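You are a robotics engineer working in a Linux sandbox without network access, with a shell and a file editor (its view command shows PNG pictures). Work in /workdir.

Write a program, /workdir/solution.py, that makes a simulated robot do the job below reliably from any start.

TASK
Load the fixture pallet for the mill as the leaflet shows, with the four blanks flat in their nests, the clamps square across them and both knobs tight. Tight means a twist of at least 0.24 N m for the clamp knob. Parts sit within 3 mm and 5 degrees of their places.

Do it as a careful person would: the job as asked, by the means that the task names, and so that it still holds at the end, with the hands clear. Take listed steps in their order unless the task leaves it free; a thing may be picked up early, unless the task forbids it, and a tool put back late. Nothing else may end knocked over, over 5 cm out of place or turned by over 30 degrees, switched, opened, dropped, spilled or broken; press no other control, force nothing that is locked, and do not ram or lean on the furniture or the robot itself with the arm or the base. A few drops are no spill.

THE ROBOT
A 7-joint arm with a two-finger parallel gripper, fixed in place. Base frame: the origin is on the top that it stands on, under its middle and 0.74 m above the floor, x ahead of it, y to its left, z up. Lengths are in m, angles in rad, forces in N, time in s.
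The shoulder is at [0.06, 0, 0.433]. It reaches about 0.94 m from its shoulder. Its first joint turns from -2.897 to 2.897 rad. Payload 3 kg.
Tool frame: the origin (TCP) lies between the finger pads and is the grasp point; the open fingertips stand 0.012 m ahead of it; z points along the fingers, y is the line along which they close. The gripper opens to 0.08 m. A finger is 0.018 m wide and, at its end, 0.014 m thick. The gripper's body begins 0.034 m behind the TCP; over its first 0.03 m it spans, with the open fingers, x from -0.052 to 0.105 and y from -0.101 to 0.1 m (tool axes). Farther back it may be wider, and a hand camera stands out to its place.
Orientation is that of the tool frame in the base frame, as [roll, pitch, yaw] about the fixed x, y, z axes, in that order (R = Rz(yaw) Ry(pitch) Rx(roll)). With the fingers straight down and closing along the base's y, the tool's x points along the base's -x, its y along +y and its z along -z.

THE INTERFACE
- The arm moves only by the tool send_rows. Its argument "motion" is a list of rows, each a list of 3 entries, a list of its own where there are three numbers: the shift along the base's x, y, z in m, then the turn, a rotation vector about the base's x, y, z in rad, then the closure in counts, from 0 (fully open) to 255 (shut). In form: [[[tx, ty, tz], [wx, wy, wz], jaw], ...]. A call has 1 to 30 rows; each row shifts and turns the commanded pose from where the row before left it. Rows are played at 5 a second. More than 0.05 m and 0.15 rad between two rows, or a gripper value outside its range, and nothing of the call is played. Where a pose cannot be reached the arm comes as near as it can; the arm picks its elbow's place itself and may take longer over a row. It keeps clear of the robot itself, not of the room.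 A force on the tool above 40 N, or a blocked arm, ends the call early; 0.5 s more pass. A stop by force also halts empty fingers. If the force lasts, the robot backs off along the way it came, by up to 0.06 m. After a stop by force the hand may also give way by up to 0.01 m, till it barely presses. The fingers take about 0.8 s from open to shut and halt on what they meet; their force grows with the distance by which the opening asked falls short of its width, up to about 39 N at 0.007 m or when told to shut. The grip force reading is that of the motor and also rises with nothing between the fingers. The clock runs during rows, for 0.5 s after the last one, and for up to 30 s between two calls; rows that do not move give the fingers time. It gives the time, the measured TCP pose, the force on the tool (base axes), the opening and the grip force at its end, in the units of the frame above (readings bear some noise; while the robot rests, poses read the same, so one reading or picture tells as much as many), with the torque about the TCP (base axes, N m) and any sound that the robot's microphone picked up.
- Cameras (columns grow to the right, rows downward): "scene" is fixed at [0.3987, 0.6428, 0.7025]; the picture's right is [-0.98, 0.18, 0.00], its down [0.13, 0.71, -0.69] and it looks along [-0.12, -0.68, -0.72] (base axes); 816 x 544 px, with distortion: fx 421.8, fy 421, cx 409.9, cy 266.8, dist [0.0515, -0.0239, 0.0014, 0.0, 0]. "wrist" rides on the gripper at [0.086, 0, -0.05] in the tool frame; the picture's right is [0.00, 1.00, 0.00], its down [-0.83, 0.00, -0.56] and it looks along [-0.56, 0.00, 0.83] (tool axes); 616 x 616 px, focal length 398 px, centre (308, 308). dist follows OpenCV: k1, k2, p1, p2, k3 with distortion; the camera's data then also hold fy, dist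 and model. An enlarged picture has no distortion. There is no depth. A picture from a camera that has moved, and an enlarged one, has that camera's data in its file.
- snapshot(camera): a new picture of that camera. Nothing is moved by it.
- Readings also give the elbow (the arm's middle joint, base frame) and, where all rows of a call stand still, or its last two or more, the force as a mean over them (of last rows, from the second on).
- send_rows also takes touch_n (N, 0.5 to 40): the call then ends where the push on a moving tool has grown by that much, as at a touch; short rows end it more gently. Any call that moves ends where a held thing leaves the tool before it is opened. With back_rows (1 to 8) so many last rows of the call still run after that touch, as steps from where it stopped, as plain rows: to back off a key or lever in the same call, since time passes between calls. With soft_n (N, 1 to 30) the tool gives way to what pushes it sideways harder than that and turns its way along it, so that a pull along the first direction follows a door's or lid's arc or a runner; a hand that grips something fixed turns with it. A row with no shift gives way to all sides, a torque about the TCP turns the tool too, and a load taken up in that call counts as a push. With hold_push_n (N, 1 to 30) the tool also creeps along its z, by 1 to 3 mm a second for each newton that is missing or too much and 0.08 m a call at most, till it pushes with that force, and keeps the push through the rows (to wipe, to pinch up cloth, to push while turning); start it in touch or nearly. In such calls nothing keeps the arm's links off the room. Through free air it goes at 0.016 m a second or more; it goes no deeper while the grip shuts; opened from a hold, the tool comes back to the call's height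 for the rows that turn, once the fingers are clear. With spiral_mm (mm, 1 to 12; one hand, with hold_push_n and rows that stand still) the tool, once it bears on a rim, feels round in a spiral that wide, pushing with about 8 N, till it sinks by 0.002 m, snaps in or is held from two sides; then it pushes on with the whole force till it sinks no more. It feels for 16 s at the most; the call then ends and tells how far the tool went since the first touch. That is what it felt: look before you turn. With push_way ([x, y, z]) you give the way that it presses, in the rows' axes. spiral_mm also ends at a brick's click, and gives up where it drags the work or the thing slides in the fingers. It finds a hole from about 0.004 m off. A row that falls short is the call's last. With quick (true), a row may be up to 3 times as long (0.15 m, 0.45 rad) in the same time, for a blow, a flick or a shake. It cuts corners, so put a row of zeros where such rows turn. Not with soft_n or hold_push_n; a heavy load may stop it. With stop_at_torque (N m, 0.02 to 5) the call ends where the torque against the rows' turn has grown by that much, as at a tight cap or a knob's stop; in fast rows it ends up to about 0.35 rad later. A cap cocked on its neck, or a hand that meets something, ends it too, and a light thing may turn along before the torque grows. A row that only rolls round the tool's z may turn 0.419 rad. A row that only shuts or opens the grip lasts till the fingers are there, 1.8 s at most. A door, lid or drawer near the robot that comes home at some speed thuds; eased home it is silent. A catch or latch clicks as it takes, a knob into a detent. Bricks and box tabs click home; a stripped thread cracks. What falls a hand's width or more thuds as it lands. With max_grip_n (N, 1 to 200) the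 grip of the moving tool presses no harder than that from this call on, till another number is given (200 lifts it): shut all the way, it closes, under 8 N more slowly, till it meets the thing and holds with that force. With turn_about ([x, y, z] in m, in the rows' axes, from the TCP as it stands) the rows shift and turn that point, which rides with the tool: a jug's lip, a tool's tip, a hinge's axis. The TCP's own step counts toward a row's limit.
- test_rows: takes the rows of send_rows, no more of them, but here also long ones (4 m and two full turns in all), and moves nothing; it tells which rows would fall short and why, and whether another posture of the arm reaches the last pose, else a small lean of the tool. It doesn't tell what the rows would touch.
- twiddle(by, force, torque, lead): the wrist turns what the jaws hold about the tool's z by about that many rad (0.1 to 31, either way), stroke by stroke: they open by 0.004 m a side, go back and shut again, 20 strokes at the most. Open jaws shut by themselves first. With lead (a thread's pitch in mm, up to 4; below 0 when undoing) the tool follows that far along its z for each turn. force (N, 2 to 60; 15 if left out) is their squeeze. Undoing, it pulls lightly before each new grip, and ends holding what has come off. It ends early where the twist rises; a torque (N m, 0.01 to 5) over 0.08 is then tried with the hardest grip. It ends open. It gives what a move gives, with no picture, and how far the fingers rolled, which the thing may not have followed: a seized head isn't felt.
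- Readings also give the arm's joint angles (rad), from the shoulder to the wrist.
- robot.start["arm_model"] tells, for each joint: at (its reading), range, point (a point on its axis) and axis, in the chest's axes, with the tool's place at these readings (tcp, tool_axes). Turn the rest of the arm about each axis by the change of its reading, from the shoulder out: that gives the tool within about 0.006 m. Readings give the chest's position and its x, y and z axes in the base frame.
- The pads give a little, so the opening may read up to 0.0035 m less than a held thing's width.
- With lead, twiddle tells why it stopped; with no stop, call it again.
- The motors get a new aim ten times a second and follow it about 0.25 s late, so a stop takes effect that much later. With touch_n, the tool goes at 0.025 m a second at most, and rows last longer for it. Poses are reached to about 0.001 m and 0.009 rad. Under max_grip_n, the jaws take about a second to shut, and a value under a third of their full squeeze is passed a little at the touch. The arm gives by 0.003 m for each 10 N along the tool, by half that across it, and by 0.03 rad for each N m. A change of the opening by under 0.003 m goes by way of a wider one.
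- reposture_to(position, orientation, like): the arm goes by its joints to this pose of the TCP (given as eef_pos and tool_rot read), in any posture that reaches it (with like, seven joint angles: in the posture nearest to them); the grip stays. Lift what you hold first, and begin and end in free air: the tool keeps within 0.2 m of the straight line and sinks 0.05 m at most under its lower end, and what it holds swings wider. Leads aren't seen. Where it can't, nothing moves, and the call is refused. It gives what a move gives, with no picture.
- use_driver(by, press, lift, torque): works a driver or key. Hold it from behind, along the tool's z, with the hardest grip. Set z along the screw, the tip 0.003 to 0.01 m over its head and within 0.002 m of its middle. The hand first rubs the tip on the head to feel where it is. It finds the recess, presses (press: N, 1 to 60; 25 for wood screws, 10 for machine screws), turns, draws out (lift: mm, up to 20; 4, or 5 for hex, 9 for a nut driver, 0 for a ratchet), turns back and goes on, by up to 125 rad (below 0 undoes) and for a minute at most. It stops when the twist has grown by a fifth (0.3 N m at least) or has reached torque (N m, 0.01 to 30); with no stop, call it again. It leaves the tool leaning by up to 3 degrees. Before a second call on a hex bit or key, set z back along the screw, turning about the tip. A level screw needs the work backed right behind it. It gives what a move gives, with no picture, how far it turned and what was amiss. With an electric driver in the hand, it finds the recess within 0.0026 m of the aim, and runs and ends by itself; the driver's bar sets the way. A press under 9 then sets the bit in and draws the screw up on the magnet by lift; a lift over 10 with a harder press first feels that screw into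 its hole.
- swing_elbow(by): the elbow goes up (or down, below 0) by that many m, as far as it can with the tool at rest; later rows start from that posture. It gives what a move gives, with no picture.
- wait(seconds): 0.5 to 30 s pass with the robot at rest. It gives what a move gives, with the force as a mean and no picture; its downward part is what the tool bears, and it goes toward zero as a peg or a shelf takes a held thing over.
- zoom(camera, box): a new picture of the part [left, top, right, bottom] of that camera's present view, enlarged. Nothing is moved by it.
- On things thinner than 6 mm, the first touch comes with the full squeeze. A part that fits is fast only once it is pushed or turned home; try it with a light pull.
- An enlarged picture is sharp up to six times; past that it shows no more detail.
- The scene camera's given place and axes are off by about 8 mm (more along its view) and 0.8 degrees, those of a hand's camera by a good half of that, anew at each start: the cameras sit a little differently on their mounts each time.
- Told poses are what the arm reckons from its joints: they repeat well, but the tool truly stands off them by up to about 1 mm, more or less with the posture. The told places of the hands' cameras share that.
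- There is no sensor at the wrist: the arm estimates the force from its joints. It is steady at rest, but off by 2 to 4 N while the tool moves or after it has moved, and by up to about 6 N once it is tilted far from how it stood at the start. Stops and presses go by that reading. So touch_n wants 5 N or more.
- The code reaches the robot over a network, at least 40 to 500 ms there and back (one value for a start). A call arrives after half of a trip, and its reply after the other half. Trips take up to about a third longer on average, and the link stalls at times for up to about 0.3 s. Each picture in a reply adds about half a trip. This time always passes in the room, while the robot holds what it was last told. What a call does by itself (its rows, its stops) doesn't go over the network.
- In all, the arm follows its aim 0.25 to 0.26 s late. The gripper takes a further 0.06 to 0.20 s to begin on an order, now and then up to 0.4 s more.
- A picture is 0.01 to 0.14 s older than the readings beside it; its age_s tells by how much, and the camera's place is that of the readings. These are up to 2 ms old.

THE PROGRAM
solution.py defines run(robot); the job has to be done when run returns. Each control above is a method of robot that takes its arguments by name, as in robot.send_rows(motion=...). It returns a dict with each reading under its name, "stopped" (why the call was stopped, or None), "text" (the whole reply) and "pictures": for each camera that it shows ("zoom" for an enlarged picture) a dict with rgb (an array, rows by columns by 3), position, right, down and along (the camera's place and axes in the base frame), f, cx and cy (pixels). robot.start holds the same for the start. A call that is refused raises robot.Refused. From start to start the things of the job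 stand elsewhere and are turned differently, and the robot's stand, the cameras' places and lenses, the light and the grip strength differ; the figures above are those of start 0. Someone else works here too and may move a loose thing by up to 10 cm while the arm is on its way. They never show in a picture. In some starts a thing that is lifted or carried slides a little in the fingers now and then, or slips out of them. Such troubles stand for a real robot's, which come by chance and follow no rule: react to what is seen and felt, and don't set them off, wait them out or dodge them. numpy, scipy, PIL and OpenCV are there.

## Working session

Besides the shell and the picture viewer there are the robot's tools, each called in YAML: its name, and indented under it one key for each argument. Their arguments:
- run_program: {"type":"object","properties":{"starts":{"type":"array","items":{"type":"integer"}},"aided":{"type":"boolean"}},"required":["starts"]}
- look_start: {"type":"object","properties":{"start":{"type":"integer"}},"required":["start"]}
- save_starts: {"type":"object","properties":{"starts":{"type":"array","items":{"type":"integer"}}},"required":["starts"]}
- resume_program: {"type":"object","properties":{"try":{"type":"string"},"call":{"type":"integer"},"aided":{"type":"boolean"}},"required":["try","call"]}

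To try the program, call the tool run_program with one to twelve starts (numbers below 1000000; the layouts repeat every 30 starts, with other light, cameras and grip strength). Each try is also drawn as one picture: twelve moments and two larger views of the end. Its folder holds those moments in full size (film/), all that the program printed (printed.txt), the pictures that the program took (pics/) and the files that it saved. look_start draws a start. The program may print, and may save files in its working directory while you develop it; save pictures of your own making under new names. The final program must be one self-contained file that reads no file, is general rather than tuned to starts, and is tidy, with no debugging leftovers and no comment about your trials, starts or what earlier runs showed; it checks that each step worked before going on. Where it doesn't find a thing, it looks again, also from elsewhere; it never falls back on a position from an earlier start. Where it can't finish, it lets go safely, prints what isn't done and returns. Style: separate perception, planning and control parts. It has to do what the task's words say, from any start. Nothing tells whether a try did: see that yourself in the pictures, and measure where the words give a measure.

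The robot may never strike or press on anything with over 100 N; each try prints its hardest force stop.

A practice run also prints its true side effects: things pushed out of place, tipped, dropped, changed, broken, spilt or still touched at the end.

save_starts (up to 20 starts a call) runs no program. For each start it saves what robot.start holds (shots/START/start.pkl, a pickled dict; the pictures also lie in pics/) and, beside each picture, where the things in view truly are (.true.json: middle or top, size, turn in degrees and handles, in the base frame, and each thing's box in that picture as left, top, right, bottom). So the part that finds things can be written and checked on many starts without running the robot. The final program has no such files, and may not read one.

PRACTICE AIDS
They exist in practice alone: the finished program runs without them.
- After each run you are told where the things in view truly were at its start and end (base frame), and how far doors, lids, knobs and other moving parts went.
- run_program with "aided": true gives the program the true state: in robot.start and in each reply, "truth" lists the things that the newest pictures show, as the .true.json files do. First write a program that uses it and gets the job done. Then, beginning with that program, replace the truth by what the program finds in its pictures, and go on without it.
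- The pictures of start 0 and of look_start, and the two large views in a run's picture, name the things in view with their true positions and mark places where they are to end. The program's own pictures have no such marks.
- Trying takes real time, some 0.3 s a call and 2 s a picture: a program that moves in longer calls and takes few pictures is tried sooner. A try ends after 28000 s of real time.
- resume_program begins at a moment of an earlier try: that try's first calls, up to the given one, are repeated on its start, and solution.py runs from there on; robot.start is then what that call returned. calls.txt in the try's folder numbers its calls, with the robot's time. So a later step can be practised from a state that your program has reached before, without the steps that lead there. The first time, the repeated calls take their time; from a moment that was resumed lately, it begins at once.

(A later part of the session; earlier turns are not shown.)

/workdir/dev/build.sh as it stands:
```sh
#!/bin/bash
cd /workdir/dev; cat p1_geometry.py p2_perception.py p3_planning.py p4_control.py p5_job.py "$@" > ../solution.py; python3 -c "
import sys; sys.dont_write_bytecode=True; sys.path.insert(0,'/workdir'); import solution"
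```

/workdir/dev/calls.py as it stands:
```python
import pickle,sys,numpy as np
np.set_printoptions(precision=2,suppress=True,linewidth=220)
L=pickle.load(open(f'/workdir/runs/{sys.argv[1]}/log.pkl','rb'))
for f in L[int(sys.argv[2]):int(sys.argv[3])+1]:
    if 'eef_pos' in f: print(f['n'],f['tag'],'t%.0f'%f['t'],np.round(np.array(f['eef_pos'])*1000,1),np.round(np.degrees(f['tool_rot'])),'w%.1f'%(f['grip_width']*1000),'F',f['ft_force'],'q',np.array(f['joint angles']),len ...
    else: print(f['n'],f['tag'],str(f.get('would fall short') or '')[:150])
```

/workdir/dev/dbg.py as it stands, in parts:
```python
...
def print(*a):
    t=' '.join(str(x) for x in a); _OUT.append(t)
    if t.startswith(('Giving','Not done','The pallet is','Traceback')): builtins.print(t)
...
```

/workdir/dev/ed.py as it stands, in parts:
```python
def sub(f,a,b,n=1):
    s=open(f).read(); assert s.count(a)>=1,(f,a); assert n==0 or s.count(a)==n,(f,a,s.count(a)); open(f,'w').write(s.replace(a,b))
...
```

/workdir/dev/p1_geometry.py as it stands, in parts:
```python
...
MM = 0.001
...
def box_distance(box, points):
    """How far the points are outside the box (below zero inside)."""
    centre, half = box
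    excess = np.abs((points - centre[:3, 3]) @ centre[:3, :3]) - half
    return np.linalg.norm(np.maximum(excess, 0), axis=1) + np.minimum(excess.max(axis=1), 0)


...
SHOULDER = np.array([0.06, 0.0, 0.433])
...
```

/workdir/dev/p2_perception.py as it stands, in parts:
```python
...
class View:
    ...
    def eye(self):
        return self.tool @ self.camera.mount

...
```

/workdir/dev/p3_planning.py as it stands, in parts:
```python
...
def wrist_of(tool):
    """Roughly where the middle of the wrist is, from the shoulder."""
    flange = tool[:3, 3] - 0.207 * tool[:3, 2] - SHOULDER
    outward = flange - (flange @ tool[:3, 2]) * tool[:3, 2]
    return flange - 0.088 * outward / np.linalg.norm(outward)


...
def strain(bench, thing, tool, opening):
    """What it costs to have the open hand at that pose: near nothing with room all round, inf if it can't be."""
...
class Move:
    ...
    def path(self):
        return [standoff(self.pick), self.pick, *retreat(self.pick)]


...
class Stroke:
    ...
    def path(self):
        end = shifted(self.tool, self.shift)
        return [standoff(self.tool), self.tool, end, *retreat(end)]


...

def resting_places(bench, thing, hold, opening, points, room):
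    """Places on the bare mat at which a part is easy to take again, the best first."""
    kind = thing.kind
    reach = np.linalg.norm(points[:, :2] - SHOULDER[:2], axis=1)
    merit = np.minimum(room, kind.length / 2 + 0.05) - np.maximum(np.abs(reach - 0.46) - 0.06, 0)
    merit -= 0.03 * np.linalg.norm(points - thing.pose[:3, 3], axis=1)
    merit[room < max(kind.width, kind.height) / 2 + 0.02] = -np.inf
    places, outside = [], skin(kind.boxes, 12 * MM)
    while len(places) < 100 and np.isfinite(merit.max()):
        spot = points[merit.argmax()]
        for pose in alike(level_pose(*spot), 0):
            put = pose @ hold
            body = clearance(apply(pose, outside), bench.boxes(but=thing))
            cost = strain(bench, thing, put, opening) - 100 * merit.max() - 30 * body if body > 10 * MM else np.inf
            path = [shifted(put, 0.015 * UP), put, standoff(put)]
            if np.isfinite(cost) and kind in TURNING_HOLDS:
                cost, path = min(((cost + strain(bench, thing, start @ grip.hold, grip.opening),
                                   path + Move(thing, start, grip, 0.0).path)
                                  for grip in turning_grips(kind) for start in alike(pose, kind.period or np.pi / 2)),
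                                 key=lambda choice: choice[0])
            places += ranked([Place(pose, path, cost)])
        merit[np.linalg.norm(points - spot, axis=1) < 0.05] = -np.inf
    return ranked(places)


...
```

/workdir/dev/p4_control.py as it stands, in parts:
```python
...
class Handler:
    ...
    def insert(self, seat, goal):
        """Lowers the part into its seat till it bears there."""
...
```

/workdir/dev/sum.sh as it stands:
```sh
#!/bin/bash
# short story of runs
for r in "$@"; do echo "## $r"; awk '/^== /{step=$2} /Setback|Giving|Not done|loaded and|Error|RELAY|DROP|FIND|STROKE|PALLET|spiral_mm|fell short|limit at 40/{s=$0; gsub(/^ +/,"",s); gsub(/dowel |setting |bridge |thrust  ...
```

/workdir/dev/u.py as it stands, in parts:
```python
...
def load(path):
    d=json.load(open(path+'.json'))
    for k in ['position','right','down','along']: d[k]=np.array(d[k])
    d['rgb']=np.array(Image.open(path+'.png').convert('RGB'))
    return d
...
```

```bash
cd /workdir; grep -A28 "^== 0" runs/041_start40/dbg.txt | cut -c1-260; for s in 40 41 42 43 44 45; do echo $s; grep twiddle runs/041_start$s/dbg.txt | sed 's/.*twiddle//' | cut -c1-330; done
```

```text
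== 0 dowel pin 130.0 72.5 call 34 cpu 66
  pick (483.1 272.0 5.2; 30.2 lean 0.0) hold [ 0.   0.  28.5] dowel pin turn -3 tilt 0 open 20 cost 0.3 put turn 3
    fit #11 dowel pin d [ 0.1  -0.09 -0.  ] [-0.  0.  0.] s0.72 n88
    fit #12 dowel pin d [-1.08 -0.83 -0.  ] [0. 0. 0.] s0.68 n37
    held w9.2 load [ 0.69 -0.67 28.28] q [ 0.34  0.7   0.16  2.26 -0.5   0.21  0.42]
    fit #13 dowel pin d [ 0.75  0.02 -0.26] [ 0.02 -0.51 -0.  ] s0.78 n58
    fit #13 pallet d [-0.07 -0.24 -0.  ] [ 0.  0. -0.] s0.89 n170
      [48] t139 send_rows {'touch_n': 10} [614.1 278.3  34.8] F [0.1, 1.7, 0.7] M [-0.2, 0.07, 0.12] w9.2 ['stopped in row 19: touch']
    left 0.0 [ 0.59 -0.04  0.04]
    fit #14 dowel pin d [-0.37 -0.25  0.  ] [ 0. -0.  0.] s0.33 n82
    fit #15 pallet d [-0.21  0.77  0.  ] [ 0.   -0.   -0.12] s0.95 n726
  PALLET moved to (572.6 135.0 0.2; 45.0 lean 0.0)
    fit #14 dowel pin d [-0.2  -0.72  0.  ] [ 0. -0. -0.] s0.33 n82
Setback: the dowel pin is not seen in its place.
  FIND 0 v3 at (614,278) r160 14s: pin(614,279,20 l0)0.74 pin(718,305,26 l0)0.34 pin(674,344,26 l0)0.31
  FIND 1 v3 at (614,279) r15 2s: pin(614,278,20 l0)0.73
stock #18 rack(513,324) bar(431,-104) bar(383,38) clamp(192,99) clamp(295,16) post(439,196) blank(650,456) blank(697,414) blank(745,372) blank(793,329) knob(323,-134) knob(272,-96) collar(355,154) collar(381,203) pin(503,306) pin(523,342) pin(542,376) tray(721
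== 1 dowel pin -130.0 72.5 call 76 cpu 85
  pick (503.0 306.3 5.2; 30.2 lean 0.0) hold [ 0.   0.  28.5] dowel pin turn -4 tilt 0 open 20 cost 0.2 put turn 1
    fit #22 dowel pin d [ 0.21  0.24 -0.  ] [0. 0. 0.] s0.63 n88
    fit #23 dowel pin d [-0.41 -1.09 -0.  ] [ 0. -0.  0.] s0.71 n37
    held w9.2 load [ 0.6  -0.67 28.38] q [ 0.29  0.76  0.24  2.12 -0.55  0.33  0.47]
    fit #24 dowel pin d [ 0.2   0.28 -0.03] [ 0.24 -0.2  -0.  ] s0.69 n59
    fit #24 pallet d [ 0.2  -0.78  0.  ] [ 0. -0.  0.] s0.66 n410
      [94] t230 send_rows {'touch_n': 10} [430.3  94.9  34.5] F [0.1, 0.1, 2.2] M [-0.05, 0.17, 0.16] w9.2 ['stopped in row 19: touch']
    left -0.1 [-0.27  0.18 -0.13]
    fit #25 dowel pin d [ 0.34 -0.61  0.  ] [ 0. -0. -0.] s0.69 n82
== 2 dowel pin 130.0 -72.5 call 97 cpu 87
  pick (522.9 342.2 5.2; 30.2 lean 0.0) hold [ 0.   0.  28.5] dowel pin turn -6 tilt 0 open 20 cost 0.5 put turn -15
40
 {'by': 31, 'force': 15, 'lead': 1.25, 'torque': 0.4} [622.  184.3  90.7] F [0.3, -0.3, 0.7] M [0.05, 0.11, 0.19] w54.5 ['fingers rolled: 17.977', 'strokes: 7']
 {'by': 31, 'force': 15, 'lead': 1.25, 'torque': 0.4} [621.9 184.1  85.4] F [1.2, 0.7, -0.2] M [-0.13, 0.23, 0.22] w54.5 ['fingers rolled: 15.708', 'strokes: 6']
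 {'by': 31, 'force': 15, 'lead': 1.25, 'torque': 0.4} [622.  183.3  89.7] F [1.2, 2.6, 0.2] M [-0.3, 0.13, 0.21] w54.1 ['fingers rolled: 4.276', 'strokes: 4', 'stopped: the twist at the wrist rose to the torque asked for']
 {'by': 31, 'force': 15, 'lead': 1.25, 'torque': 0.4} [524.3  86.3  90.8] F [1.0, 1.5, 2.3] M [-0.27, 0.19, 0.26] w53.1 ['fingers rolled: 18.326', 'strokes: 7']
 {'by': 31, 'force': 15, 'lead': 1.25, 'torque': 0.4} [524.2  86.2  85. ] F [1.3, 0.0, 0.2] M [-0.04, 0.13, 0.13] w52.1 ['fingers rolled: 15.708', 'strokes: 6']
 {'by': 31, 'force': 15, 'lead': 1.25, 'torque': 0.4} [523.3  85.3  89.2] F [1.5, 1.0, 0.3] M [-0.12, 0.26, 0.07] w52.5 ['fingers rolled: 3.944', 'strokes: 4', 'stopped: the twist at the wrist rose to the torque asked for']
41
 {'by': 31, 'force': 15, 'lead': 1.25, 'torque': 0.4} [621.6 183.5  89.9] F [-0.3, -0.5, 1.7] M [0.15, 0.12, 0.03] w54.5 ['fingers rolled: 17.977', 'strokes: 7']
 {'by': 31, 'force': 15, 'lead': 1.25, 'torque': 0.4} [621.5 183.8  84.3] F [0.6, -1.7, 1.6] M [0.25, 0.02, 0.08] w54.5 ['fingers rolled: 15.708', 'strokes: 6']
 {'by': 31, 'force': 15, 'lead': 1.25, 'torque': 0.4} [621.6 182.9  93.5] F [0.3, -0.9, 1.8] M [0.16, 0.15, 0.01] w54.0 ['fingers rolled: 10.838', 'strokes: 6', 'stopped: the twist at the wrist rose to the torque asked for']
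 {'by': 31, 'force': 15, 'lead': 1.25, 'torque': 0.4} [523.4  85.9  91.1] F [0.7, -0.8, 0.5] M [0.2, 0.03, 0.01] w54.8 ['fingers rolled: 18.326', 'strokes: 7']
 {'by': 31, 'force': 15, 'lead': 1.25, 'torque': 0.4} [523.3  85.6  86.3] F [0.7, -0.2, 1.4] M [0.21, 0.16, 0.04] w54.5 ['fingers rolled: 15.708', 'strokes: 6']
 {'by': 31, 'force': 15, 'lead': 1.25, 'torque': 0.4} [523.1  85.7  88.9] F [0.4, -1.0, 0.5] M [0.23, 0.12, 0.06] w55.0 ['fingers rolled: 4.747', 'strokes: 4', 'stopped: the twist at the wrist rose to the torque asked for']
42
 {'by': 31, 'force': 15, 'lead': 1.25, 'torque': 0.4} [621.3 183.9  90.1] F [-0.3, 1.5, -0.3] M [-0.29, 0.06, 0.1] w54.3 ['fingers rolled: 17.977', 'strokes: 7']
 {'by': 31, 'force': 15, 'lead': 1.25, 'torque': 0.4} [621.2 184.1  85.9] F [-1.4, 1.1, -0.4] M [-0.35, -0.13, 0.01] w54.3 ['fingers rolled: 15.708', 'strokes: 6']
 {'by': 31, 'force': 15, 'lead': 1.25, 'torque': 0.4} [621.  183.8  87.9] F [-0.2, 0.1, 1.1] M [-0.15, -0.08, -0.01] w53.8 ['fingers rolled: 2.443', 'strokes: 3', 'stopped: it turns too hard, or the strokes slip, at about 0.39 N m']
 {'by': 9, 'force': 60, 'lead': 1.25, 'torque': 0.4} [621.3 183.2  88.5] F [-0.8, 1.3, -1.3] M [-0.18, -0.09, 0.04] w52.0 ['fingers rolled: 0.0', 'strokes: 2', 'stopped: the twist at the wrist rose to the torque asked for']
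 {'by': 31, 'force': 15, 'lead': 1.25, 'torque': 0.4} [523.8  87.   89.3] F [-0.7, 0.6, -1.7] M [-0.25, -0.05, 0.04] w53.0 ['fingers rolled: 18.326', 'strokes: 7']
 {'by': 31, 'force': 15, 'lead': 1.25, 'torque': 0.4} [523.5  85.6  84. ] F [0.9, 1.5, -1.2] M [-0.37, 0.01, 0.02] w52.0 ['fingers rolled: 15.708', 'strokes: 6']
 {'by': 31, 'force': 15, 'lead': 1.25, 'torque': 0.4} [523.3  85.9  87.5] F [-0.5, 1.5, -0.6] M [-0.23, 0.0, -0.05] w52.0 ['fingers rolled: 2.356', 'strokes: 4', 'stopped: the twist at the wrist rose to the torque asked for']
43
 {'by': 31, 'force': 15, 'lead': 1.25, 'torque': 0.4} [621.6 182.6  90.2] F [-1.8, 2.1, 1.5] M [-0.07, -0.42, -0.11] w54.0 ['fingers rolled: 17.977', 'strokes: 7']
 {'by': 31, 'force': 15, 'lead': 1.25, 'torque': 0.4} [621.5 182.6  85.6] F [-1.9, 1.0, 1.6] M [0.06, -0.26, -0.13] w53.9 ['fingers rolled: 15.708', 'strokes: 6']
 {'by': 31, 'force': 15, 'lead': 1.25, 'torque': 0.4} [621.5 182.6  91.6] F [-0.6, 1.5, 1.3] M [-0.04, -0.12, -0.05] w53.2 ['fingers rolled: 6.353', 'strokes: 5', 'stopped: the twist at the wrist rose to the torque asked for']
 {'by': 31, 'force': 15, 'lead': 1.25, 'torque': 0.4} [523.9  85.2  90.6] F [-1.3, 0.9, 2.5] M [-0.09, -0.19, -0.13] w52.0 ['fingers rolled: 18.326', 'strokes: 7']
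 {'by': 31, 'force': 15, 'lead': 1.25, 'torque': 0.4} [523.4  85.4  84.9] F [-1.0, 1.9, 1.4] M [-0.03, -0.23, -0.05] w52.0 ['fingers rolled: 15.708', 'strokes: 6']
 {'by': 31, 'force': 15, 'lead': 1.25, 'torque': 0.4} [523.4  84.8  88.7] F [-0.1, 1.6, 0.3] M [-0.16, 0.02, 0.0] w51.9 ['fingers rolled: 2.356', 'strokes: 4', 'stopped: the twist at the wrist rose to the torque asked for']
44
 {'by': 31, 'force': 15, 'lead': 1.25, 'torque': 0.4} [621.5 182.8  89.3] F [0.3, 0.8, 1.2] M [-0.03, 0.1, -0.14] w54.6 ['fingers rolled: 17.977', 'strokes: 7']
 {'by': 31, 'force': 15, 'lead': 1.25, 'torque': 0.4} [621.5 183.5  84.3] F [0.6, 0.4, 0.8] M [-0.01, 0.16, -0.02] w54.6 ['fingers rolled: 15.708', 'strokes: 6']
 {'by': 31, 'force': 15, 'lead': 1.25, 'torque': 0.4} [621.6 183.5  87.8] F [1.4, 0.5, -0.2] M [0.11, 0.11, -0.03] w54.1 ['fingers rolled: 3.979', 'strokes: 4', 'stopped: the twist at the wrist rose to the torque asked for']
 {'by': 31, 'force': 15, 'lead': 1.25, 'torque': 0.4} [523.9  86.   90. ] F [1.5, -0.8, 1.0] M [-0.02, 0.27, 0.01] w53.9 ['fingers rolled: 18.326', 'strokes: 7']
 {'by': 31, 'force': 15, 'lead': 1.25, 'torque': 0.4} [523.7  85.9  84.6] F [0.6, -1.4, 1.1] M [0.12, 0.11, -0.23] w53.9 ['fingers rolled: 15.708', 'strokes: 6']
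 {'by': 31, 'force': 15, 'lead': 1.25, 'torque': 0.4} [523.   85.7  86.9] F [1.6, -0.3, 2.2] M [0.0, 0.27, -0.05] w53.0 ['fingers rolled: 3.857', 'strokes: 4', 'stopped: the twist at the wrist rose to the torque asked for']
45
 {'by': 31, 'force': 15, 'lead': 1.25, 'torque': 0.4} [621.8 181.9  90.8] F [0.8, 0.3, 2.3] M [0.03, 0.03, -0.08] w54.6 ['fingers rolled: 17.977', 'strokes: 7']
 {'by': 31, 'force': 15, 'lead': 1.25, 'torque': 0.4} [621.7 182.   85.7] F [1.1, 1.1, 0.3] M [0.0, -0.02, -0.1] w54.6 ['fingers rolled: 15.708', 'strokes: 6']
 {'by': 31, 'force': 15, 'lead': 1.25, 'torque': 0.4} [621.5 182.3  88.1] F [0.2, -0.4, 0.8] M [0.16, -0.13, -0.15] w55.1 ['fingers rolled: 3.665', 'strokes: 4', 'stopped: the twist at the wrist rose to the torque asked for']
 {'by': 31, 'force': 15, 'lead': 1.25, 'torque': 0.4} [524.3  85.  100.9] F [-0.3, 0.2, 1.8] M [0.01, -0.12, -0.06] w54.3 ['fingers rolled: 18.326', 'strokes: 7']
 {'by': 31, 'force': 15, 'lead': 1.25, 'torque': 0.4} [524.   84.6  85.3] F [1.1, 1.1, -0.8] M [-0.05, -0.05, -0.09] w54.6 ['fingers rolled: 15.708', 'strokes: 6']
 {'by': 31, 'force': 15, 'lead': 1.25, 'torque': 0.4} [523.4  84.5  89.5] F [0.7, 0.0, 0.8] M [0.08, -0.02, -0.14] w54.9 ['fingers rolled: 4.939', 'strokes: 4', 'stopped: the twist at the wrist rose to the torque asked for']
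```

```bash
cd /workdir; python3 dev/calls.py 041_start43 270 290 | cut -c1-220; python3 dev/calls.py 041_start40 296 304 | cut -c1-220; grep -h leant runs/0[23]*/dbg.txt | cut -c1-250 | head -20
```

```text
270 test_rows 
271 test_rows 
272 send_rows t485 [237.8  44.   64. ] [-180.  -40. -152.] w33.4 F [-3.1, 3.0, 1.7] q [ 1.18  0.65 -0.55  2.76  0.67  0.66 -0.6 ] 21 
273 snapshot 
274 send_rows t488 [215.5  31.9  32.7] [-180.  -40. -152.] w33.4 F [-2.3, 2.0, 1.4] q [ 1.09  0.76 -0.41  2.75  0.81  0.56 -0.69] 7 
275 send_rows t489 [204.4  26.6  18.5] [-180.  -40. -152.] w33.4 F [-3.2, 1.8, 2.4] q [ 1.04  0.81 -0.34  2.74  0.87  0.51 -0.73] 7 
276 send_rows t491 [204.4  26.5  18.4] [-180.  -40. -152.] w23.6 F [-2.7, 1.8, 2.3] q [ 1.04  0.81 -0.34  2.74  0.87  0.51 -0.73] 3 
277 snapshot 
278 send_rows t494 [235.9  43.8  74.1] [-180.  -40. -152.] w23.6 F [-3.4, 0.8, 1.2] q [ 1.22  0.62 -0.59  2.78  0.65  0.68 -0.58] 11 
279 test_rows 
280 test_rows 
281 send_rows t501 [ 363.  -288.3   33.6] [-180.  -40.  135.] w23.6 F [-1.1, -0.1, 2.2] q [ 0.07  1.13 -0.79  1.96  0.82  1.28 -0.53] 24 
282 send_rows t504 [ 363.5 -288.6   18.5] [180. -40. 135.] w23.6 F [-0.7, -0.3, 2.3] q [ 0.04  1.16 -0.77  1.93  0.83  1.27 -0.52] 16 stopped in row 16: the force on the tool changed by as much as was ask
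283 send_rows t506 [ 363.4 -288.6   18.4] [180. -40. 135.] w33.6 F [-0.9, -0.6, 1.7] q [ 0.04  1.16 -0.77  1.93  0.83  1.27 -0.52] 3 
284 send_rows t508 [ 390.5 -316.    64.3] [180. -40. 135.] w33.6 F [-1.4, 0.3, 0.5] q [ 0.02  1.1  -0.82  1.85  0.75  1.37 -0.48] 8 
285 send_rows t512 [ 390.4 -316.2  250.5] [180. -40. 135.] w33.6 F [-2.0, 0.6, 0.8] q [ 0.21  0.78 -1.1   1.95  0.53  1.6  -0.43] 15 
286 reposture_to t514 [446.7 101.6 300. ] [ 180.   -0. -166.] w33.6 F [0.2, 0.0, 0.4] q [ 0.18 -0.22  0.08  2.7   0.03  0.67 -0.02] 0 
287 test_rows 
288 test_rows 
289 send_rows t518 [ 352.8 -276.7   74.4] [180.   0. 135.] w33.6 F [-1.3, 2.0, 0.9] q [-0.66  0.53 -0.01  2.59  0.43  0.01 -0.32] 16 
290 snapshot 
296 test_rows 
297 test_rows 
298 send_rows t626 [213.2  96.1  83.9] [-180.  -25.  172.] w0.0 F [0.0, -0.2, 0.3] q [ 1.34  0.47 -0.58  2.9   1.36  0.6  -0.49] 18 
299 send_rows t628 [190.7  99.   34.2] [-180.  -25.  172.] w0.0 F [0.8, -0.2, 1.6] q [ 1.3   0.69 -0.42  2.8   1.67  0.65 -0.69] 11 
300 send_rows t631 [188.9  99.2  29.1] [-180.  -25.  172.] w0.0 F [1.4, -0.2, 1.7] q [ 1.29  0.72 -0.41  2.79  1.69  0.65 -0.7 ] 9 stopped in row 9: the force on the tool changed by as much as was aske
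301 send_rows t633 [188.9  99.2  29.1] [-180.  -25.  172.] w0.0 F [0.6, 0.2, 5.1] q [ 1.29  0.72 -0.41  2.79  1.69  0.65 -0.7 ] 3 
302 send_rows t635 [214.  112.4  29.1] [-180.  -25.  172.] w0.0 F [-0.2, 0.5, 0.9] q [ 1.28  0.71 -0.43  2.75  1.59  0.65 -0.62] 15 stopped in row 9: the force on the tool passed its limit at 40 N (the 
303 send_rows t638 [231.1 110.5  78.9] [-180.  -25.  172.] w0.0 F [-0.3, -0.4, -0.1] q [ 1.32  0.5  -0.58  2.84  1.32  0.62 -0.45] 9 
304 test_rows 
      [151] t312 send_rows {} [ 481.  -241.7  127.6] F [2.6, -1.4, 0.0] M [0.18, 0.47, -0.16] w19.6 ['the wrist leant on something, up to 109 N', 'hardest press of base, trunk or arm so far: 108 N', 'stopped in row 16: the arm was blocked (hand on so
      [157] t321 send_rows {} [ 481.6 -240.7  129. ] F [2.3, -2.1, -0.2] M [0.14, 0.38, -0.21] w19.9 ['the wrist leant on something, up to 121 N', 'hardest press of base, trunk or arm so far: 120 N', 'stopped in row 16: the arm was blocked (hand on s
```

```bash
cd /workdir; python3 - <<'EOF'
import pickle,numpy as np,sys
sys.dont_write_bytecode=True
np.set_printoptions(precision=3,suppress=True,linewidth=200)
L=pickle.load(open('runs/041_start43/log.pkl','rb'))
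S=pickle.load(open('runs/041_start43/states.pkl','rb'))
for i in (281,282,283,284): print(L[i]['elbow'],L[i]['eef_pos'], L[i]['text'][-300:].replace('\n',' | '))
am=L[0]['arm_model']; print(am)
for c,h in S[12]['leaflet']: print(c,h)
EOF
```

```text
[0.3732, -0.038, 0.5161] [0.363, -0.2883, 0.0336] 0.09] | grip_width: 0.0236 | finger_force: 31.3 | joint angles: [0.065, 1.127, -0.791, 1.957, 0.822, 1.281, -0.525] | elbow: [0.3732, -0.038, 0.5161] | joints allow a turn about the tool's z of: [2.793, -4.363] | chest position: [0.0, -0.0, 0.4331] | chest axes: [[1.0, 0.0, 0.0], [0.0, 1.0, 0.0], [0.0, 0.0, 1.0]]
[0.375, -0.0432, 0.506] [0.3635, -0.2886, 0.0185]  -4.363] | the forearm leant on something, up to 4 N | chest position: [0.0, -0.0, 0.4331] | chest axes: [[1.0, 0.0, 0.0], [0.0, 1.0, 0.0], [0.0, 0.0, 1.0]] | stopped in row 16: the force on the tool changed by as much as was asked; the commanded pose now lies on the row's line, as far along as the tool got
[0.375, -0.0432, 0.506] [0.3634, -0.2886, 0.0184] 2, 0.04] | grip_width: 0.0336 | finger_force: 0.0 | joint angles: [0.044, 1.155, -0.766, 1.93, 0.833, 1.267, -0.522] | elbow: [0.375, -0.0432, 0.506] | joints allow a turn about the tool's z of: [2.793, -4.363] | chest position: [0.0, -0.0, 0.4331] | chest axes: [[1.0, 0.0, 0.0], [0.0, 1.0, 0.0], [0.0, 0.0, 1.0]]
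[0.3691, -0.0541, 0.5251] [0.3905, -0.316, 0.0643] , -0.16] | grip_width: 0.0336 | finger_force: 0.0 | joint angles: [0.019, 1.105, -0.819, 1.85, 0.752, 1.37, -0.48] | elbow: [0.3691, -0.0541, 0.5251] | joints allow a turn about the tool's z of: [2.793, -4.189] | chest position: [0.0, -0.0, 0.4331] | chest axes: [[1.0, 0.0, 0.0], [0.0, 1.0, 0.0], [0.0, 0.0, 1.0]]
{'at': [0.85347, -0.18553, 0.04276, 2.53143, 0.0103, 0.79622, 0.88977], 'range': [[-2.86234, 2.86234], [-1.72788, 1.72788], [-2.86234, 2.86234], [0.10472, 3.03687], [-2.86234, 2.86234], [-0.57596, 3.12414], [-3.64774, 2.07694]], 'point': [[0.06, 0.0, 0.0], [0.06, 0.0, 0.0], [0.0217, -0.0439, 0.3106], [0.0723, 0.0194, 0.3258], [0.2811, 0.2776, 0.116], [0.2811, 0.2776, 0.116], [0.3366, 0.3457, 0.0089]], 'axis': [[0.0, 0.0, 1.0], [-0.7536, 0.6574, 0.0], [-0.1212, -0.139, 0.9828], [-0.7805, 0.6251, -0.0079], [0.4508, 0.554, -0.6999], [-0.776, 0.6307, -0.0006], [0.0, -0.0009, -1.0]], 'slides': [False, False, False, False, False, False, False], 'tcp': [0.3366, 0.3457, -0.0911], 'tool_axes': [[-1.0, 0.0014, 0.0], [0.0014, 1.0, -0.0009], [0.0, -0.0009, -1.0]]}
[[-0.707  0.612  0.354  0.74 ]
 [-0.707 -0.612 -0.354 -0.176]
 [ 0.    -0.5    0.866  0.096]
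 [ 0.     0.     0.     1.   ]] [0.217 0.079 0.152]
[[ 0.708 -0.706  0.     0.936]
 [ 0.706  0.708  0.    -0.231]
 [ 0.     0.     1.     0.451]
 [ 0.     0.     0.     1.   ]] [0.9   0.085 0.45 ]
```

```bash
cd /workdir; python3 - <<'EOF'
import pickle,numpy as np,sys
from scipy.spatial.transform import Rotation as R
np.set_printoptions(precision=3,suppress=True,linewidth=200)
L=pickle.load(open('runs/041_start43/log.pkl','rb'))
am=L[0]['arm_model']
def fk(q):
    T=np.eye(4); out=[]
    for k in range(7):
        p=np.array(am['point'][k]); a=np.array(am['axis'][k])
        out.append((T[:3,:3]@p+T[:3,3]+[0,0,.4331],T[:3,:3]@a))
        M=np.eye(4); M[:3,:3]=R.from_rotvec(a*(q[k]-am['at'][k])).as_matrix(); M[:3,3]=p-M[:3,:3]@p; T=T@M
    return out,T[:3,:3]@np.array(am['tcp'])+T[:3,3]+[0,0,.4331]
o,t=fk(L[282]['joint angles'])
for p,a in o: print(p,a)
print(t)
EOF
ls runs/041_start43/film
```

```text
[0.06  0.    0.433] [0. 0. 1.]
[0.06  0.    0.433] [-0.044  0.999  0.   ]
[0.349 0.013 0.561] [0.914 0.04  0.404]
[ 0.375 -0.043  0.506] [ 0.248  0.732 -0.634]
[ 0.447 -0.31   0.227] [-0.021 -0.651 -0.759]
[ 0.447 -0.31   0.227] [ 0.883  0.344 -0.318]
[ 0.409 -0.334  0.096] [-0.453  0.452 -0.769]
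[ 0.364 -0.289  0.019]
00_0s.png
01_35s.png
02_103s.png
03_141s.png
04_180s.png
05_225s.png
06_291s.png
07_367s.png
08_453s.png
09_597s.png
10_816s.png
11_1044s.png
```

View /workdir/runs/041_start43/film.png

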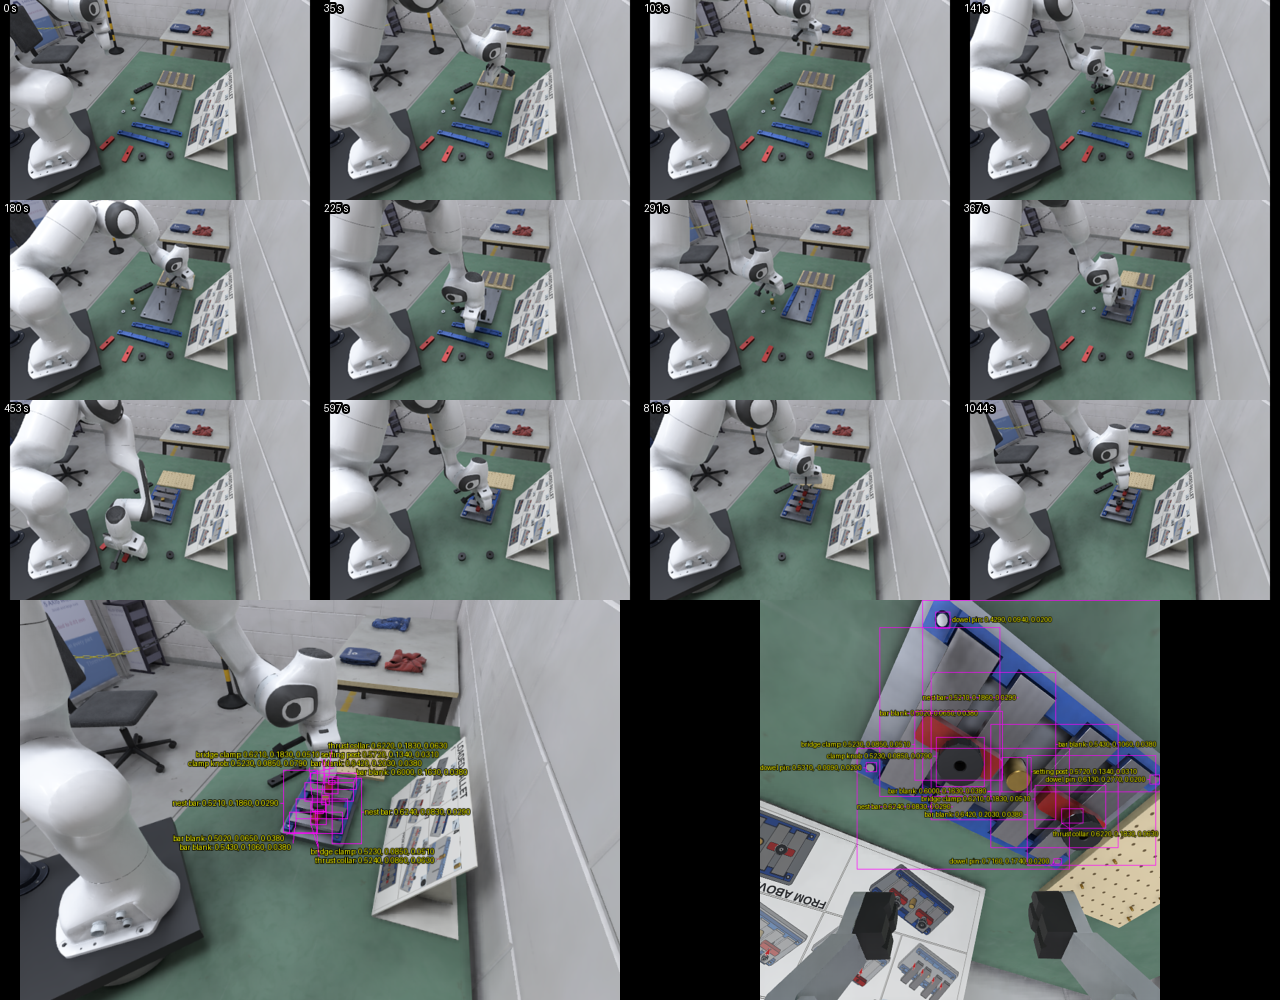

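```bash
cd /workdir/dev; cat > /tmp/e.py <<'EOF'
import sys; sys.path.insert(0,'/workdir/dev')
from ed import *
pl='p3_planning.py'
sub(pl,'''def resting_places(bench''','''def crowding(bench, tool):
    """By how much the forearm, which bulges round the wrist, is nearer to the leaflet or the wall than is safe."""
    wrist = wrist_of(tool)[None] + SHOULDER
    return max([0.0] + [0.22 - box_distance(box, wrist)[0] for box in bench.leaflet])


def resting_places(bench''')
sub(pl,'''            cost = strain(bench, thing, put, opening) - 100 * merit.max() - 30 * body if body > 10 * MM else np.inf
''','''            if body < 10 * MM:
                continue
            cost = strain(bench, thing, put, opening) + 100 * (crowding(bench, put) - merit.max()) - 30 * body
''')
EOF
python3 /tmp/e.py; ./build.sh dbg.py
```

```text
(no output)
```

run_program:
  starts: [46,47,48,49,60,61]

```text
start 46: the program ran to its end; ended at 1063 s after 426 calls; force stops 0; side effects: none; picture: runs/042_start46/film.png
truly, at the start (base frame, m): nest bar middle [0.437, -0.016, 0.009], turned -50.0 degrees; nest bar middle [0.334, 0.002, 0.009], turned 137.0 degrees; bar blank middle [0.741, 0.443, 0.018], turned -146.0 degrees; bar blank middle [0.776, 0.39, 0.018], turned -146.0 degrees; bar blank middle [0.812, 0.337, 0.018], turned -146.0 degrees; bar blank middle [0.848, 0.285, 0.018], turned -146.0 degrees; dowel pin middle [0.578, 0.363, 0.019], turned -125.0 degrees; dowel pin middle [0.555, 0.331, 0.019], turned -125.0 degrees; dowel pin middle [0.532, 0.298, 0.019], turned -125.0 degrees; dowel pin middle [0.509, 0.265, 0.019], turned -125.0 degrees; setting post middle [0.43, 0.237, 0.019], turned -114.0 degrees; bridge clamp middle [0.197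, -0.049, 0.007], turned -128.0 degrees; thrust collar middle [0.385, 0.216, 0.005], turned -107.0 degrees; bridge clamp middle [0.283, -0.066, 0.007], turned -134.0 degrees; thrust collar middle [0.386, 0.137, 0.005], turned -144.0 degrees; clamp knob middle [0.343, -0.111, 0.011], turned -150.0 degrees
truly, at the end (base frame, m): nest bar middle [0.52, 0.186, 0.029], turned 45.0 degrees; nest bar middle [0.623, 0.083, 0.029], turned -135.0 degrees; bar blank middle [0.501, 0.066, 0.038], turned 135.0 degrees; bar blank middle [0.543, 0.107, 0.038], turned 135.0 degrees; bar blank middle [0.6, 0.162, 0.038], turned 135.0 degrees; bar blank middle [0.641, 0.204, 0.038], turned 135.0 degrees; dowel pin middle [0.613, 0.278, 0.02], turned -136.0 degrees; dowel pin middle [0.715, 0.174, 0.02], turned -150.0 degrees; dowel pin middle [0.531, -0.008, 0.02], turned 179.0 degrees; dowel pin middle [0.428, 0.095, 0.02], turned -136.0 degrees; setting post middle [0.572, 0.135, 0.031], turned -130.0 degrees; bridge clamp middle [0.523, 0.087, 0.051], turned -135.0 degrees; thrust collar middle [0.524, 0.086, 0.063], turned -107.0 degrees; bridge clamp middle [0.621, 0.184, 0.051], turned -135.0 degrees; thrust collar middle [0.622, 0.183, 0.063], turned -129.0 degrees; clamp knob middle [0.523, 0.086, 0.079], turned -91.0 degrees
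The pallet is loaded and both knobs are tight.

start 47: the program ran to its end; ended at 1154 s after 441 calls; force stops 0; side effects: none; picture: runs/042_start47/film.png
truly, at the start (base frame, m): nest bar middle [0.422, -0.027, 0.009], turned -45.0 degrees; nest bar middle [0.389, -0.059, 0.009], turned 135.0 degrees; bar blank middle [0.704, 0.383, 0.018], turned -129.0 degrees; bar blank middle [0.753, 0.343, 0.018], turned -129.0 degrees; bar blank middle [0.802, 0.302, 0.018], turned -129.0 degrees; bar blank middle [0.852, 0.262, 0.018], turned -129.0 degrees; dowel pin middle [0.538, 0.363, 0.019], turned -134.0 degrees; dowel pin middle [0.51, 0.334, 0.019], turned -134.0 degrees; dowel pin middle [0.482, 0.306, 0.019], turned -134.0 degrees; dowel pin middle [0.454, 0.277, 0.019], turned -134.0 degrees; setting post middle [0.48, 0.23, 0.019], turned -169.0 degrees; bridge clamp middle [0.202, -0.064, 0.007], turned -140.0 degrees; thrust collar middle [0.378, 0.209, 0.005], turned -137.0 degrees; bridge clamp middle [0.252, 0.045, 0.007], turned -135.0 degrees; thrust collar middle [0.419, 0.237, 0.005], turned -132.0 degrees; clamp knob middle [0.324, -0.117, 0.011], turned -123.0 degrees
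truly, at the end (base frame, m): nest bar middle [0.52, 0.187, 0.029], turned 44.0 degrees; nest bar middle [0.621, 0.082, 0.029], turned -136.0 degrees; bar blank middle [0.5, 0.066, 0.038], turned 134.0 degrees; bar blank middle [0.542, 0.107, 0.038], turned 134.0 degrees; bar blank middle [0.599, 0.162, 0.038], turned 134.0 degrees; bar blank middle [0.641, 0.203, 0.038], turned 134.0 degrees; dowel pin middle [0.528, -0.008, 0.02], turned 167.0 degrees; dowel pin middle [0.714, 0.173, 0.02], turned -151.0 degrees; dowel pin middle [0.427, 0.096, 0.02], turned -151.0 degrees; dowel pin middle [0.614, 0.277, 0.02], turned -139.0 degrees; setting post middle [0.57, 0.134, 0.031], turned 175.0 degrees; bridge clamp middle [0.621, 0.183, 0.051], turned -136.0 degrees; thrust collar middle [0.621, 0.183, 0.063], turned -128.0 degrees; bridge clamp middle [0.521, 0.087, 0.051], turned -136.0 degrees; thrust collar middle [0.522, 0.087, 0.063], turned -134.0 degrees; clamp knob middle [0.521, 0.087, 0.079], turned -48.0 degrees
The pallet is loaded and both knobs are tight.

start 48: the program ran to its end; ended at 1082 s after 423 calls; force stops 0; side effects: none; picture: runs/042_start48/film.png
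truly, at the start (base frame, m): nest bar middle [0.413, 0.008, 0.009], turned -43.0 degrees; nest bar middle [0.341, -0.008, 0.009], turned 134.0 degrees; bar blank middle [0.727, 0.463, 0.018], turned -154.0 degrees; bar blank middle [0.755, 0.405, 0.018], turned -154.0 degrees; bar blank middle [0.783, 0.348, 0.018], turned -154.0 degrees; bar blank middle [0.811, 0.291, 0.018], turned -154.0 degrees; dowel pin middle [0.54, 0.353, 0.019], turned -149.0 degrees; dowel pin middle [0.505, 0.332, 0.019], turned -149.0 degrees; dowel pin middle [0.471, 0.312, 0.019], turned -149.0 degrees; dowel pin middle [0.437, 0.291, 0.019], turned -149.0 degrees; setting post middle [0.447, 0.191, 0.019], turned -137.0 degrees; bridge clamp middle [0.224, -0.007, 0.007], turned -123.0 degrees; thrust collar middle [0.408, 0.228, 0.005], turned -167.0 degrees; bridge clamp middle [0.268, -0.082, 0.007], turned -129.0 degrees; thrust collar middle [0.402, 0.159, 0.005], turned -150.0 degrees; clamp knob middle [0.34, -0.129, 0.011], turned -147.0 degrees
truly, at the end (base frame, m): nest bar middle [0.52, 0.186, 0.029], turned 45.0 degrees; nest bar middle [0.623, 0.083, 0.029], turned -136.0 degrees; bar blank middle [0.641, 0.204, 0.038], turned 135.0 degrees; bar blank middle [0.543, 0.107, 0.038], turned 135.0 degrees; bar blank middle [0.501, 0.066, 0.038], turned 135.0 degrees; bar blank middle [0.599, 0.163, 0.038], turned 135.0 degrees; dowel pin middle [0.613, 0.278, 0.02], turned -146.0 degrees; dowel pin middle [0.428, 0.095, 0.02], turned -169.0 degrees; dowel pin middle [0.715, 0.174, 0.02], turned -169.0 degrees; dowel pin middle [0.53, -0.008, 0.02], turned 146.0 degrees; setting post middle [0.572, 0.135, 0.031], turned -108.0 degrees; bridge clamp middle [0.523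, 0.087, 0.051], turned -135.0 degrees; thrust collar middle [0.621, 0.183, 0.063], turned -152.0 degrees; bridge clamp middle [0.621, 0.183, 0.051], turned -136.0 degrees; thrust collar middle [0.523, 0.086, 0.063], turned -137.0 degrees; clamp knob middle [0.523, 0.086, 0.079], turned -81.0 degrees
The pallet is loaded and both knobs are tight.

start 49: the program ran to its end; ended at 1164 s after 479 calls; force stops 0; side effects: none; picture: runs/042_start49/film.png
truly, at the start (base frame, m): nest bar middle [0.442, -0.028, 0.009], turned -47.0 degrees; nest bar middle [0.366, -0.037, 0.009], turned 137.0 degrees; bar blank middle [0.657, 0.454, 0.018], turned -121.0 degrees; bar blank middle [0.711, 0.421, 0.018], turned -121.0 degrees; bar blank middle [0.766, 0.388, 0.018], turned -121.0 degrees; bar blank middle [0.82, 0.354, 0.018], turned -121.0 degrees; dowel pin middle [0.542, 0.374, 0.019], turned -126.0 degrees; dowel pin middle [0.518, 0.341, 0.019], turned -126.0 degrees; dowel pin middle [0.495, 0.309, 0.019], turned -126.0 degrees; dowel pin middle [0.471, 0.277, 0.019], turned -126.0 degrees; setting post middle [0.413, 0.242, 0.019], turned -126.0 degrees; bridge clamp middle [0.209, 0.01, 0.007], turned -101.0 degrees; thrust collar middle [0.419, 0.182, 0.005], turned -117.0 degrees; bridge clamp middle [0.25, -0.088, 0.007], turned -123.0 degrees; thrust collar middle [0.389, 0.127, 0.005], turned -140.0 degrees; clamp knob middle [0.338, -0.101, 0.011], turned -145.0 degrees
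truly, at the end (base frame, m): nest bar middle [0.521, 0.186, 0.029], turned 45.0 degrees; nest bar middle [0.623, 0.083, 0.029], turned -135.0 degrees; bar blank middle [0.502, 0.065, 0.038], turned 135.0 degrees; bar blank middle [0.543, 0.106, 0.038], turned 135.0 degrees; bar blank middle [0.6, 0.163, 0.038], turned 135.0 degrees; bar blank middle [0.641, 0.203, 0.038], turned 135.0 degrees; dowel pin middle [0.613, 0.277, 0.02], turned -134.0 degrees; dowel pin middle [0.429, 0.094, 0.02], turned -149.0 degrees; dowel pin middle [0.715, 0.174, 0.02], turned 180.0 degrees; dowel pin middle [0.531, -0.009, 0.02], turned 178.0 degrees; setting post middle [0.572, 0.134, 0.031], turned -141.0 degrees; bridge clamp middle [0.523, 0.085, 0.051], turned -135.0 degrees; thrust collar middle [0.524, 0.086, 0.063], turned -88.0 degrees; bridge clamp middle [0.622, 0.183, 0.051], turned -135.0 degrees; thrust collar middle [0.622, 0.183, 0.063], turned -110.0 degrees; clamp knob middle [0.523, 0.086, 0.079], turned -83.0 degrees
The pallet is loaded and both knobs are tight.

start 60: the program ran to its end; ended at 1423 s after 514 calls; force stops 0; side effects: none; picture: runs/042_start60/film.png
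truly, at the start (base frame, m): nest bar middle [0.418, 0.021, 0.009], turned -45.0 degrees; nest bar middle [0.475, -0.134, 0.009], turned 139.0 degrees; bar blank middle [0.758, 0.452, 0.018], turned -155.0 degrees; bar blank middle [0.785, 0.394, 0.018], turned -155.0 degrees; bar blank middle [0.812, 0.336, 0.018], turned -155.0 degrees; bar blank middle [0.839, 0.278, 0.018], turned -155.0 degrees; dowel pin middle [0.542, 0.341, 0.019], turned -161.0 degrees; dowel pin middle [0.504, 0.328, 0.019], turned -161.0 degrees; dowel pin middle [0.467, 0.315, 0.019], turned -161.0 degrees; dowel pin middle [0.429, 0.301, 0.019], turned -161.0 degrees; setting post middle [0.401, 0.231, 0.019], turned -112.0 degrees; bridge clamp middle [0.24, 0.152, 0.007], turned -144.0 degrees; thrust collar middle [0.429, 0.17, 0.005], turned -150.0 degrees; bridge clamp middle [0.277, -0.068, 0.007], turned -112.0 degrees; thrust collar middle [0.357, 0.164, 0.005], turned -143.0 degrees; clamp knob middle [0.32, 0.024, 0.011], turned -163.0 degrees
truly, at the end (base frame, m): nest bar middle [0.521, 0.186, 0.029], turned 45.0 degrees; nest bar middle [0.624, 0.083, 0.029], turned -135.0 degrees; bar blank middle [0.642, 0.203, 0.038], turned 135.0 degrees; bar blank middle [0.543, 0.107, 0.038], turned 135.0 degrees; bar blank middle [0.502, 0.065, 0.038], turned 135.0 degrees; bar blank middle [0.6, 0.163, 0.038], turned 135.0 degrees; dowel pin middle [0.429, 0.094, 0.02], turned 101.0 degrees; dowel pin middle [0.716, 0.175, 0.02], turned -180.0 degrees; dowel pin middle [0.532, -0.009, 0.02], turned 132.0 degrees; setting post middle [0.573, 0.134, 0.031], turned -131.0 degrees; bridge clamp middle [0.622, 0.183, 0.051], turned 45.0 degrees; thrust collar middle [0.524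, 0.085, 0.063], turned -120.0 degrees; bridge clamp middle [0.524, 0.085, 0.051], turned -135.0 degrees; thrust collar middle [0.622, 0.182, 0.063], turned -143.0 degrees; clamp knob middle [0.524, 0.085, 0.079], turned -131.0 degrees; clamp knob middle [0.621, 0.183, 0.079], turned -32.0 degrees
The pallet is loaded and both knobs are tight.

start 61: the program ran to its end; ended at 1225 s after 479 calls; force stops 0; side effects: none; picture: runs/042_start61/film.png
truly, at the start (base frame, m): nest bar middle [0.375, 0.034, 0.009], turned -40.0 degrees; nest bar middle [0.388, -0.056, 0.009], turned 135.0 degrees; bar blank middle [0.655, 0.487, 0.018], turned -138.0 degrees; bar blank middle [0.698, 0.44, 0.018], turned -138.0 degrees; bar blank middle [0.741, 0.393, 0.018], turned -138.0 degrees; bar blank middle [0.784, 0.346, 0.018], turned -138.0 degrees; dowel pin middle [0.559, 0.37, 0.019], turned -117.0 degrees; dowel pin middle [0.541, 0.334, 0.019], turned -117.0 degrees; dowel pin middle [0.522, 0.299, 0.019], turned -117.0 degrees; dowel pin middle [0.504, 0.263, 0.019], turned -117.0 degrees; setting post middle [0.436, 0.249, 0.019], turned -161.0 degrees; bridge clamp middle [0.186, 0.051, 0.007], turned -105.0 degrees; thrust collar middle [0.375, 0.182, 0.005], turned -139.0 degrees; bridge clamp middle [0.233, -0.017, 0.007], turned -139.0 degrees; thrust collar middle [0.429, 0.187, 0.005], turned -153.0 degrees; clamp knob middle [0.342, -0.116, 0.011], turned -173.0 degrees
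truly, at the end (base frame, m): nest bar middle [0.521, 0.187, 0.029], turned 45.0 degrees; nest bar middle [0.624, 0.083, 0.029], turned -135.0 degrees; bar blank middle [0.503, 0.065, 0.038], turned 135.0 degrees; bar blank middle [0.544, 0.108, 0.038], turned 135.0 degrees; bar blank middle [0.6, 0.163, 0.038], turned 135.0 degrees; bar blank middle [0.642, 0.204, 0.038], turned 135.0 degrees; dowel pin middle [0.532, -0.009, 0.02], turned -176.0 degrees; dowel pin middle [0.716, 0.175, 0.02], turned 180.0 degrees; dowel pin middle [0.429, 0.094, 0.02], turned -124.0 degrees; setting post middle [0.572, 0.134, 0.031], turned -176.0 degrees; bridge clamp middle [0.524, 0.086, 0.051], turned -135.0 degrees; thrust collar middle [0.622, 0.183, 0.063], turned -138.0 degrees; bridge clamp middle [0.622, 0.184, 0.051], turned -135.0 degrees; thrust collar middle [0.524, 0.086, 0.063], turned -123.0 degrees; clamp knob middle [0.523, 0.086, 0.079], turned -114.0 degrees; clamp knob middle [0.621, 0.183, 0.079], turned -71.0 degrees
The pallet is loaded and both knobs are tight.
```

```bash
cd /workdir; dev/sum.sh runs/042_* | grep -v FIND | cut -c1-150; grep -c leant runs/042_*/dbg.txt; grep -ih "thud\|sound\|crack" runs/04[12]_*/dbg.txt | cut -c1-300 | head
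```

```text
## runs/042_start46
[12] STROKE clamp (197.1 -49.1 -0.2; 52.3 lean 0.0) shift [60.  0.  0.] press 0.003
[12] pick (250.4 -48.8 -0.2; 51.9 lean 0.0) clamp turn 62 tilt 15 open 34 RELAY
[16] The pallet is loaded and both knobs are tight.
## runs/042_start47
[11] pick (202.7 -63.5 0.7; 40.4 lean 0.0) clamp turn 55 tilt 28 open 34 RELAY
[12] pick (252.5 45.6 0.7; 45.3 lean 0.0) clamp turn 32 tilt 15 open 34 RELAY
[16] PALLET moved to (571.0 135.0 0.7; 44.1 lean 0.0)
[16] The pallet is loaded and both knobs are tight.
## runs/042_start48
[12] pick (222.8 -6.0 0.0; 56.7 lean 0.0) clamp turn 50 tilt 40 open 34 RELAY
[16] The pallet is loaded and both knobs are tight.
## runs/042_start49
[11] pick (250.1 -86.7 0.2; 56.3 lean 0.0) clamp turn 81 tilt 28 open 34 RELAY
[12] STROKE clamp (208.8 11.0 0.2; 79.4 lean 0.0) shift [51.96 30.    0.  ] press 0.003
[12] pick (248.8 34.9 0.2; 77.2 lean 0.0) clamp turn 59 tilt 40 open 34 RELAY
[16] PALLET moved to (572.6 134.9 0.2; 45.1 lean 0.0)
[16] The pallet is loaded and both knobs are tight.
## runs/042_start60
[1] Setback: the pin is not in the fingers.
[1] pick (475.5 291.0 -0.5; 18.9 lean 0.0) pin#0 turn 75 tilt 0 open 38 RELAY
[1] pick (472.0 -247.0 -0.5; -105.0 lean 0.0) pin#0 turn -73 tilt 52 open 20 RELAY
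[2] [163] t413 send_rows {'hold_push_n': 12, 'spiral_mm': 3, 'push_way': [0, 0, -1]} [715.9 175.   34.3] w8.8 ['the tool went since th
[6] Setback: the post is not in the fingers.
[16] The pallet is loaded and both knobs are tight.
## runs/042_start61
[8] [216] t451 send_rows {'hold_push_n': 12, 'spiral_mm': 3, 'push_way': [0, 0, -1]} [517.1 135.1  46.8] w37.6 ['the tool went since t
[11] pick (233.5 -14.9 0.6; 41.3 lean 0.0) clamp turn 46 tilt 28 open 34 RELAY
[12] STROKE clamp (185.9 52.3 0.6; 75.0 lean 0.0) shift [51.96 30.    0.  ] press 0.003
[12] pick (229.7 82.0 0.6; 61.1 lean 0.0) clamp turn 31 tilt 40 open 34 RELAY
[16] The pallet is loaded and both knobs are tight.
runs/042_start46/dbg.txt:0
runs/042_start47/dbg.txt:0
runs/042_start48/dbg.txt:0
runs/042_start49/dbg.txt:0
runs/042_start60/dbg.txt:0
runs/042_start61/dbg.txt:0
```

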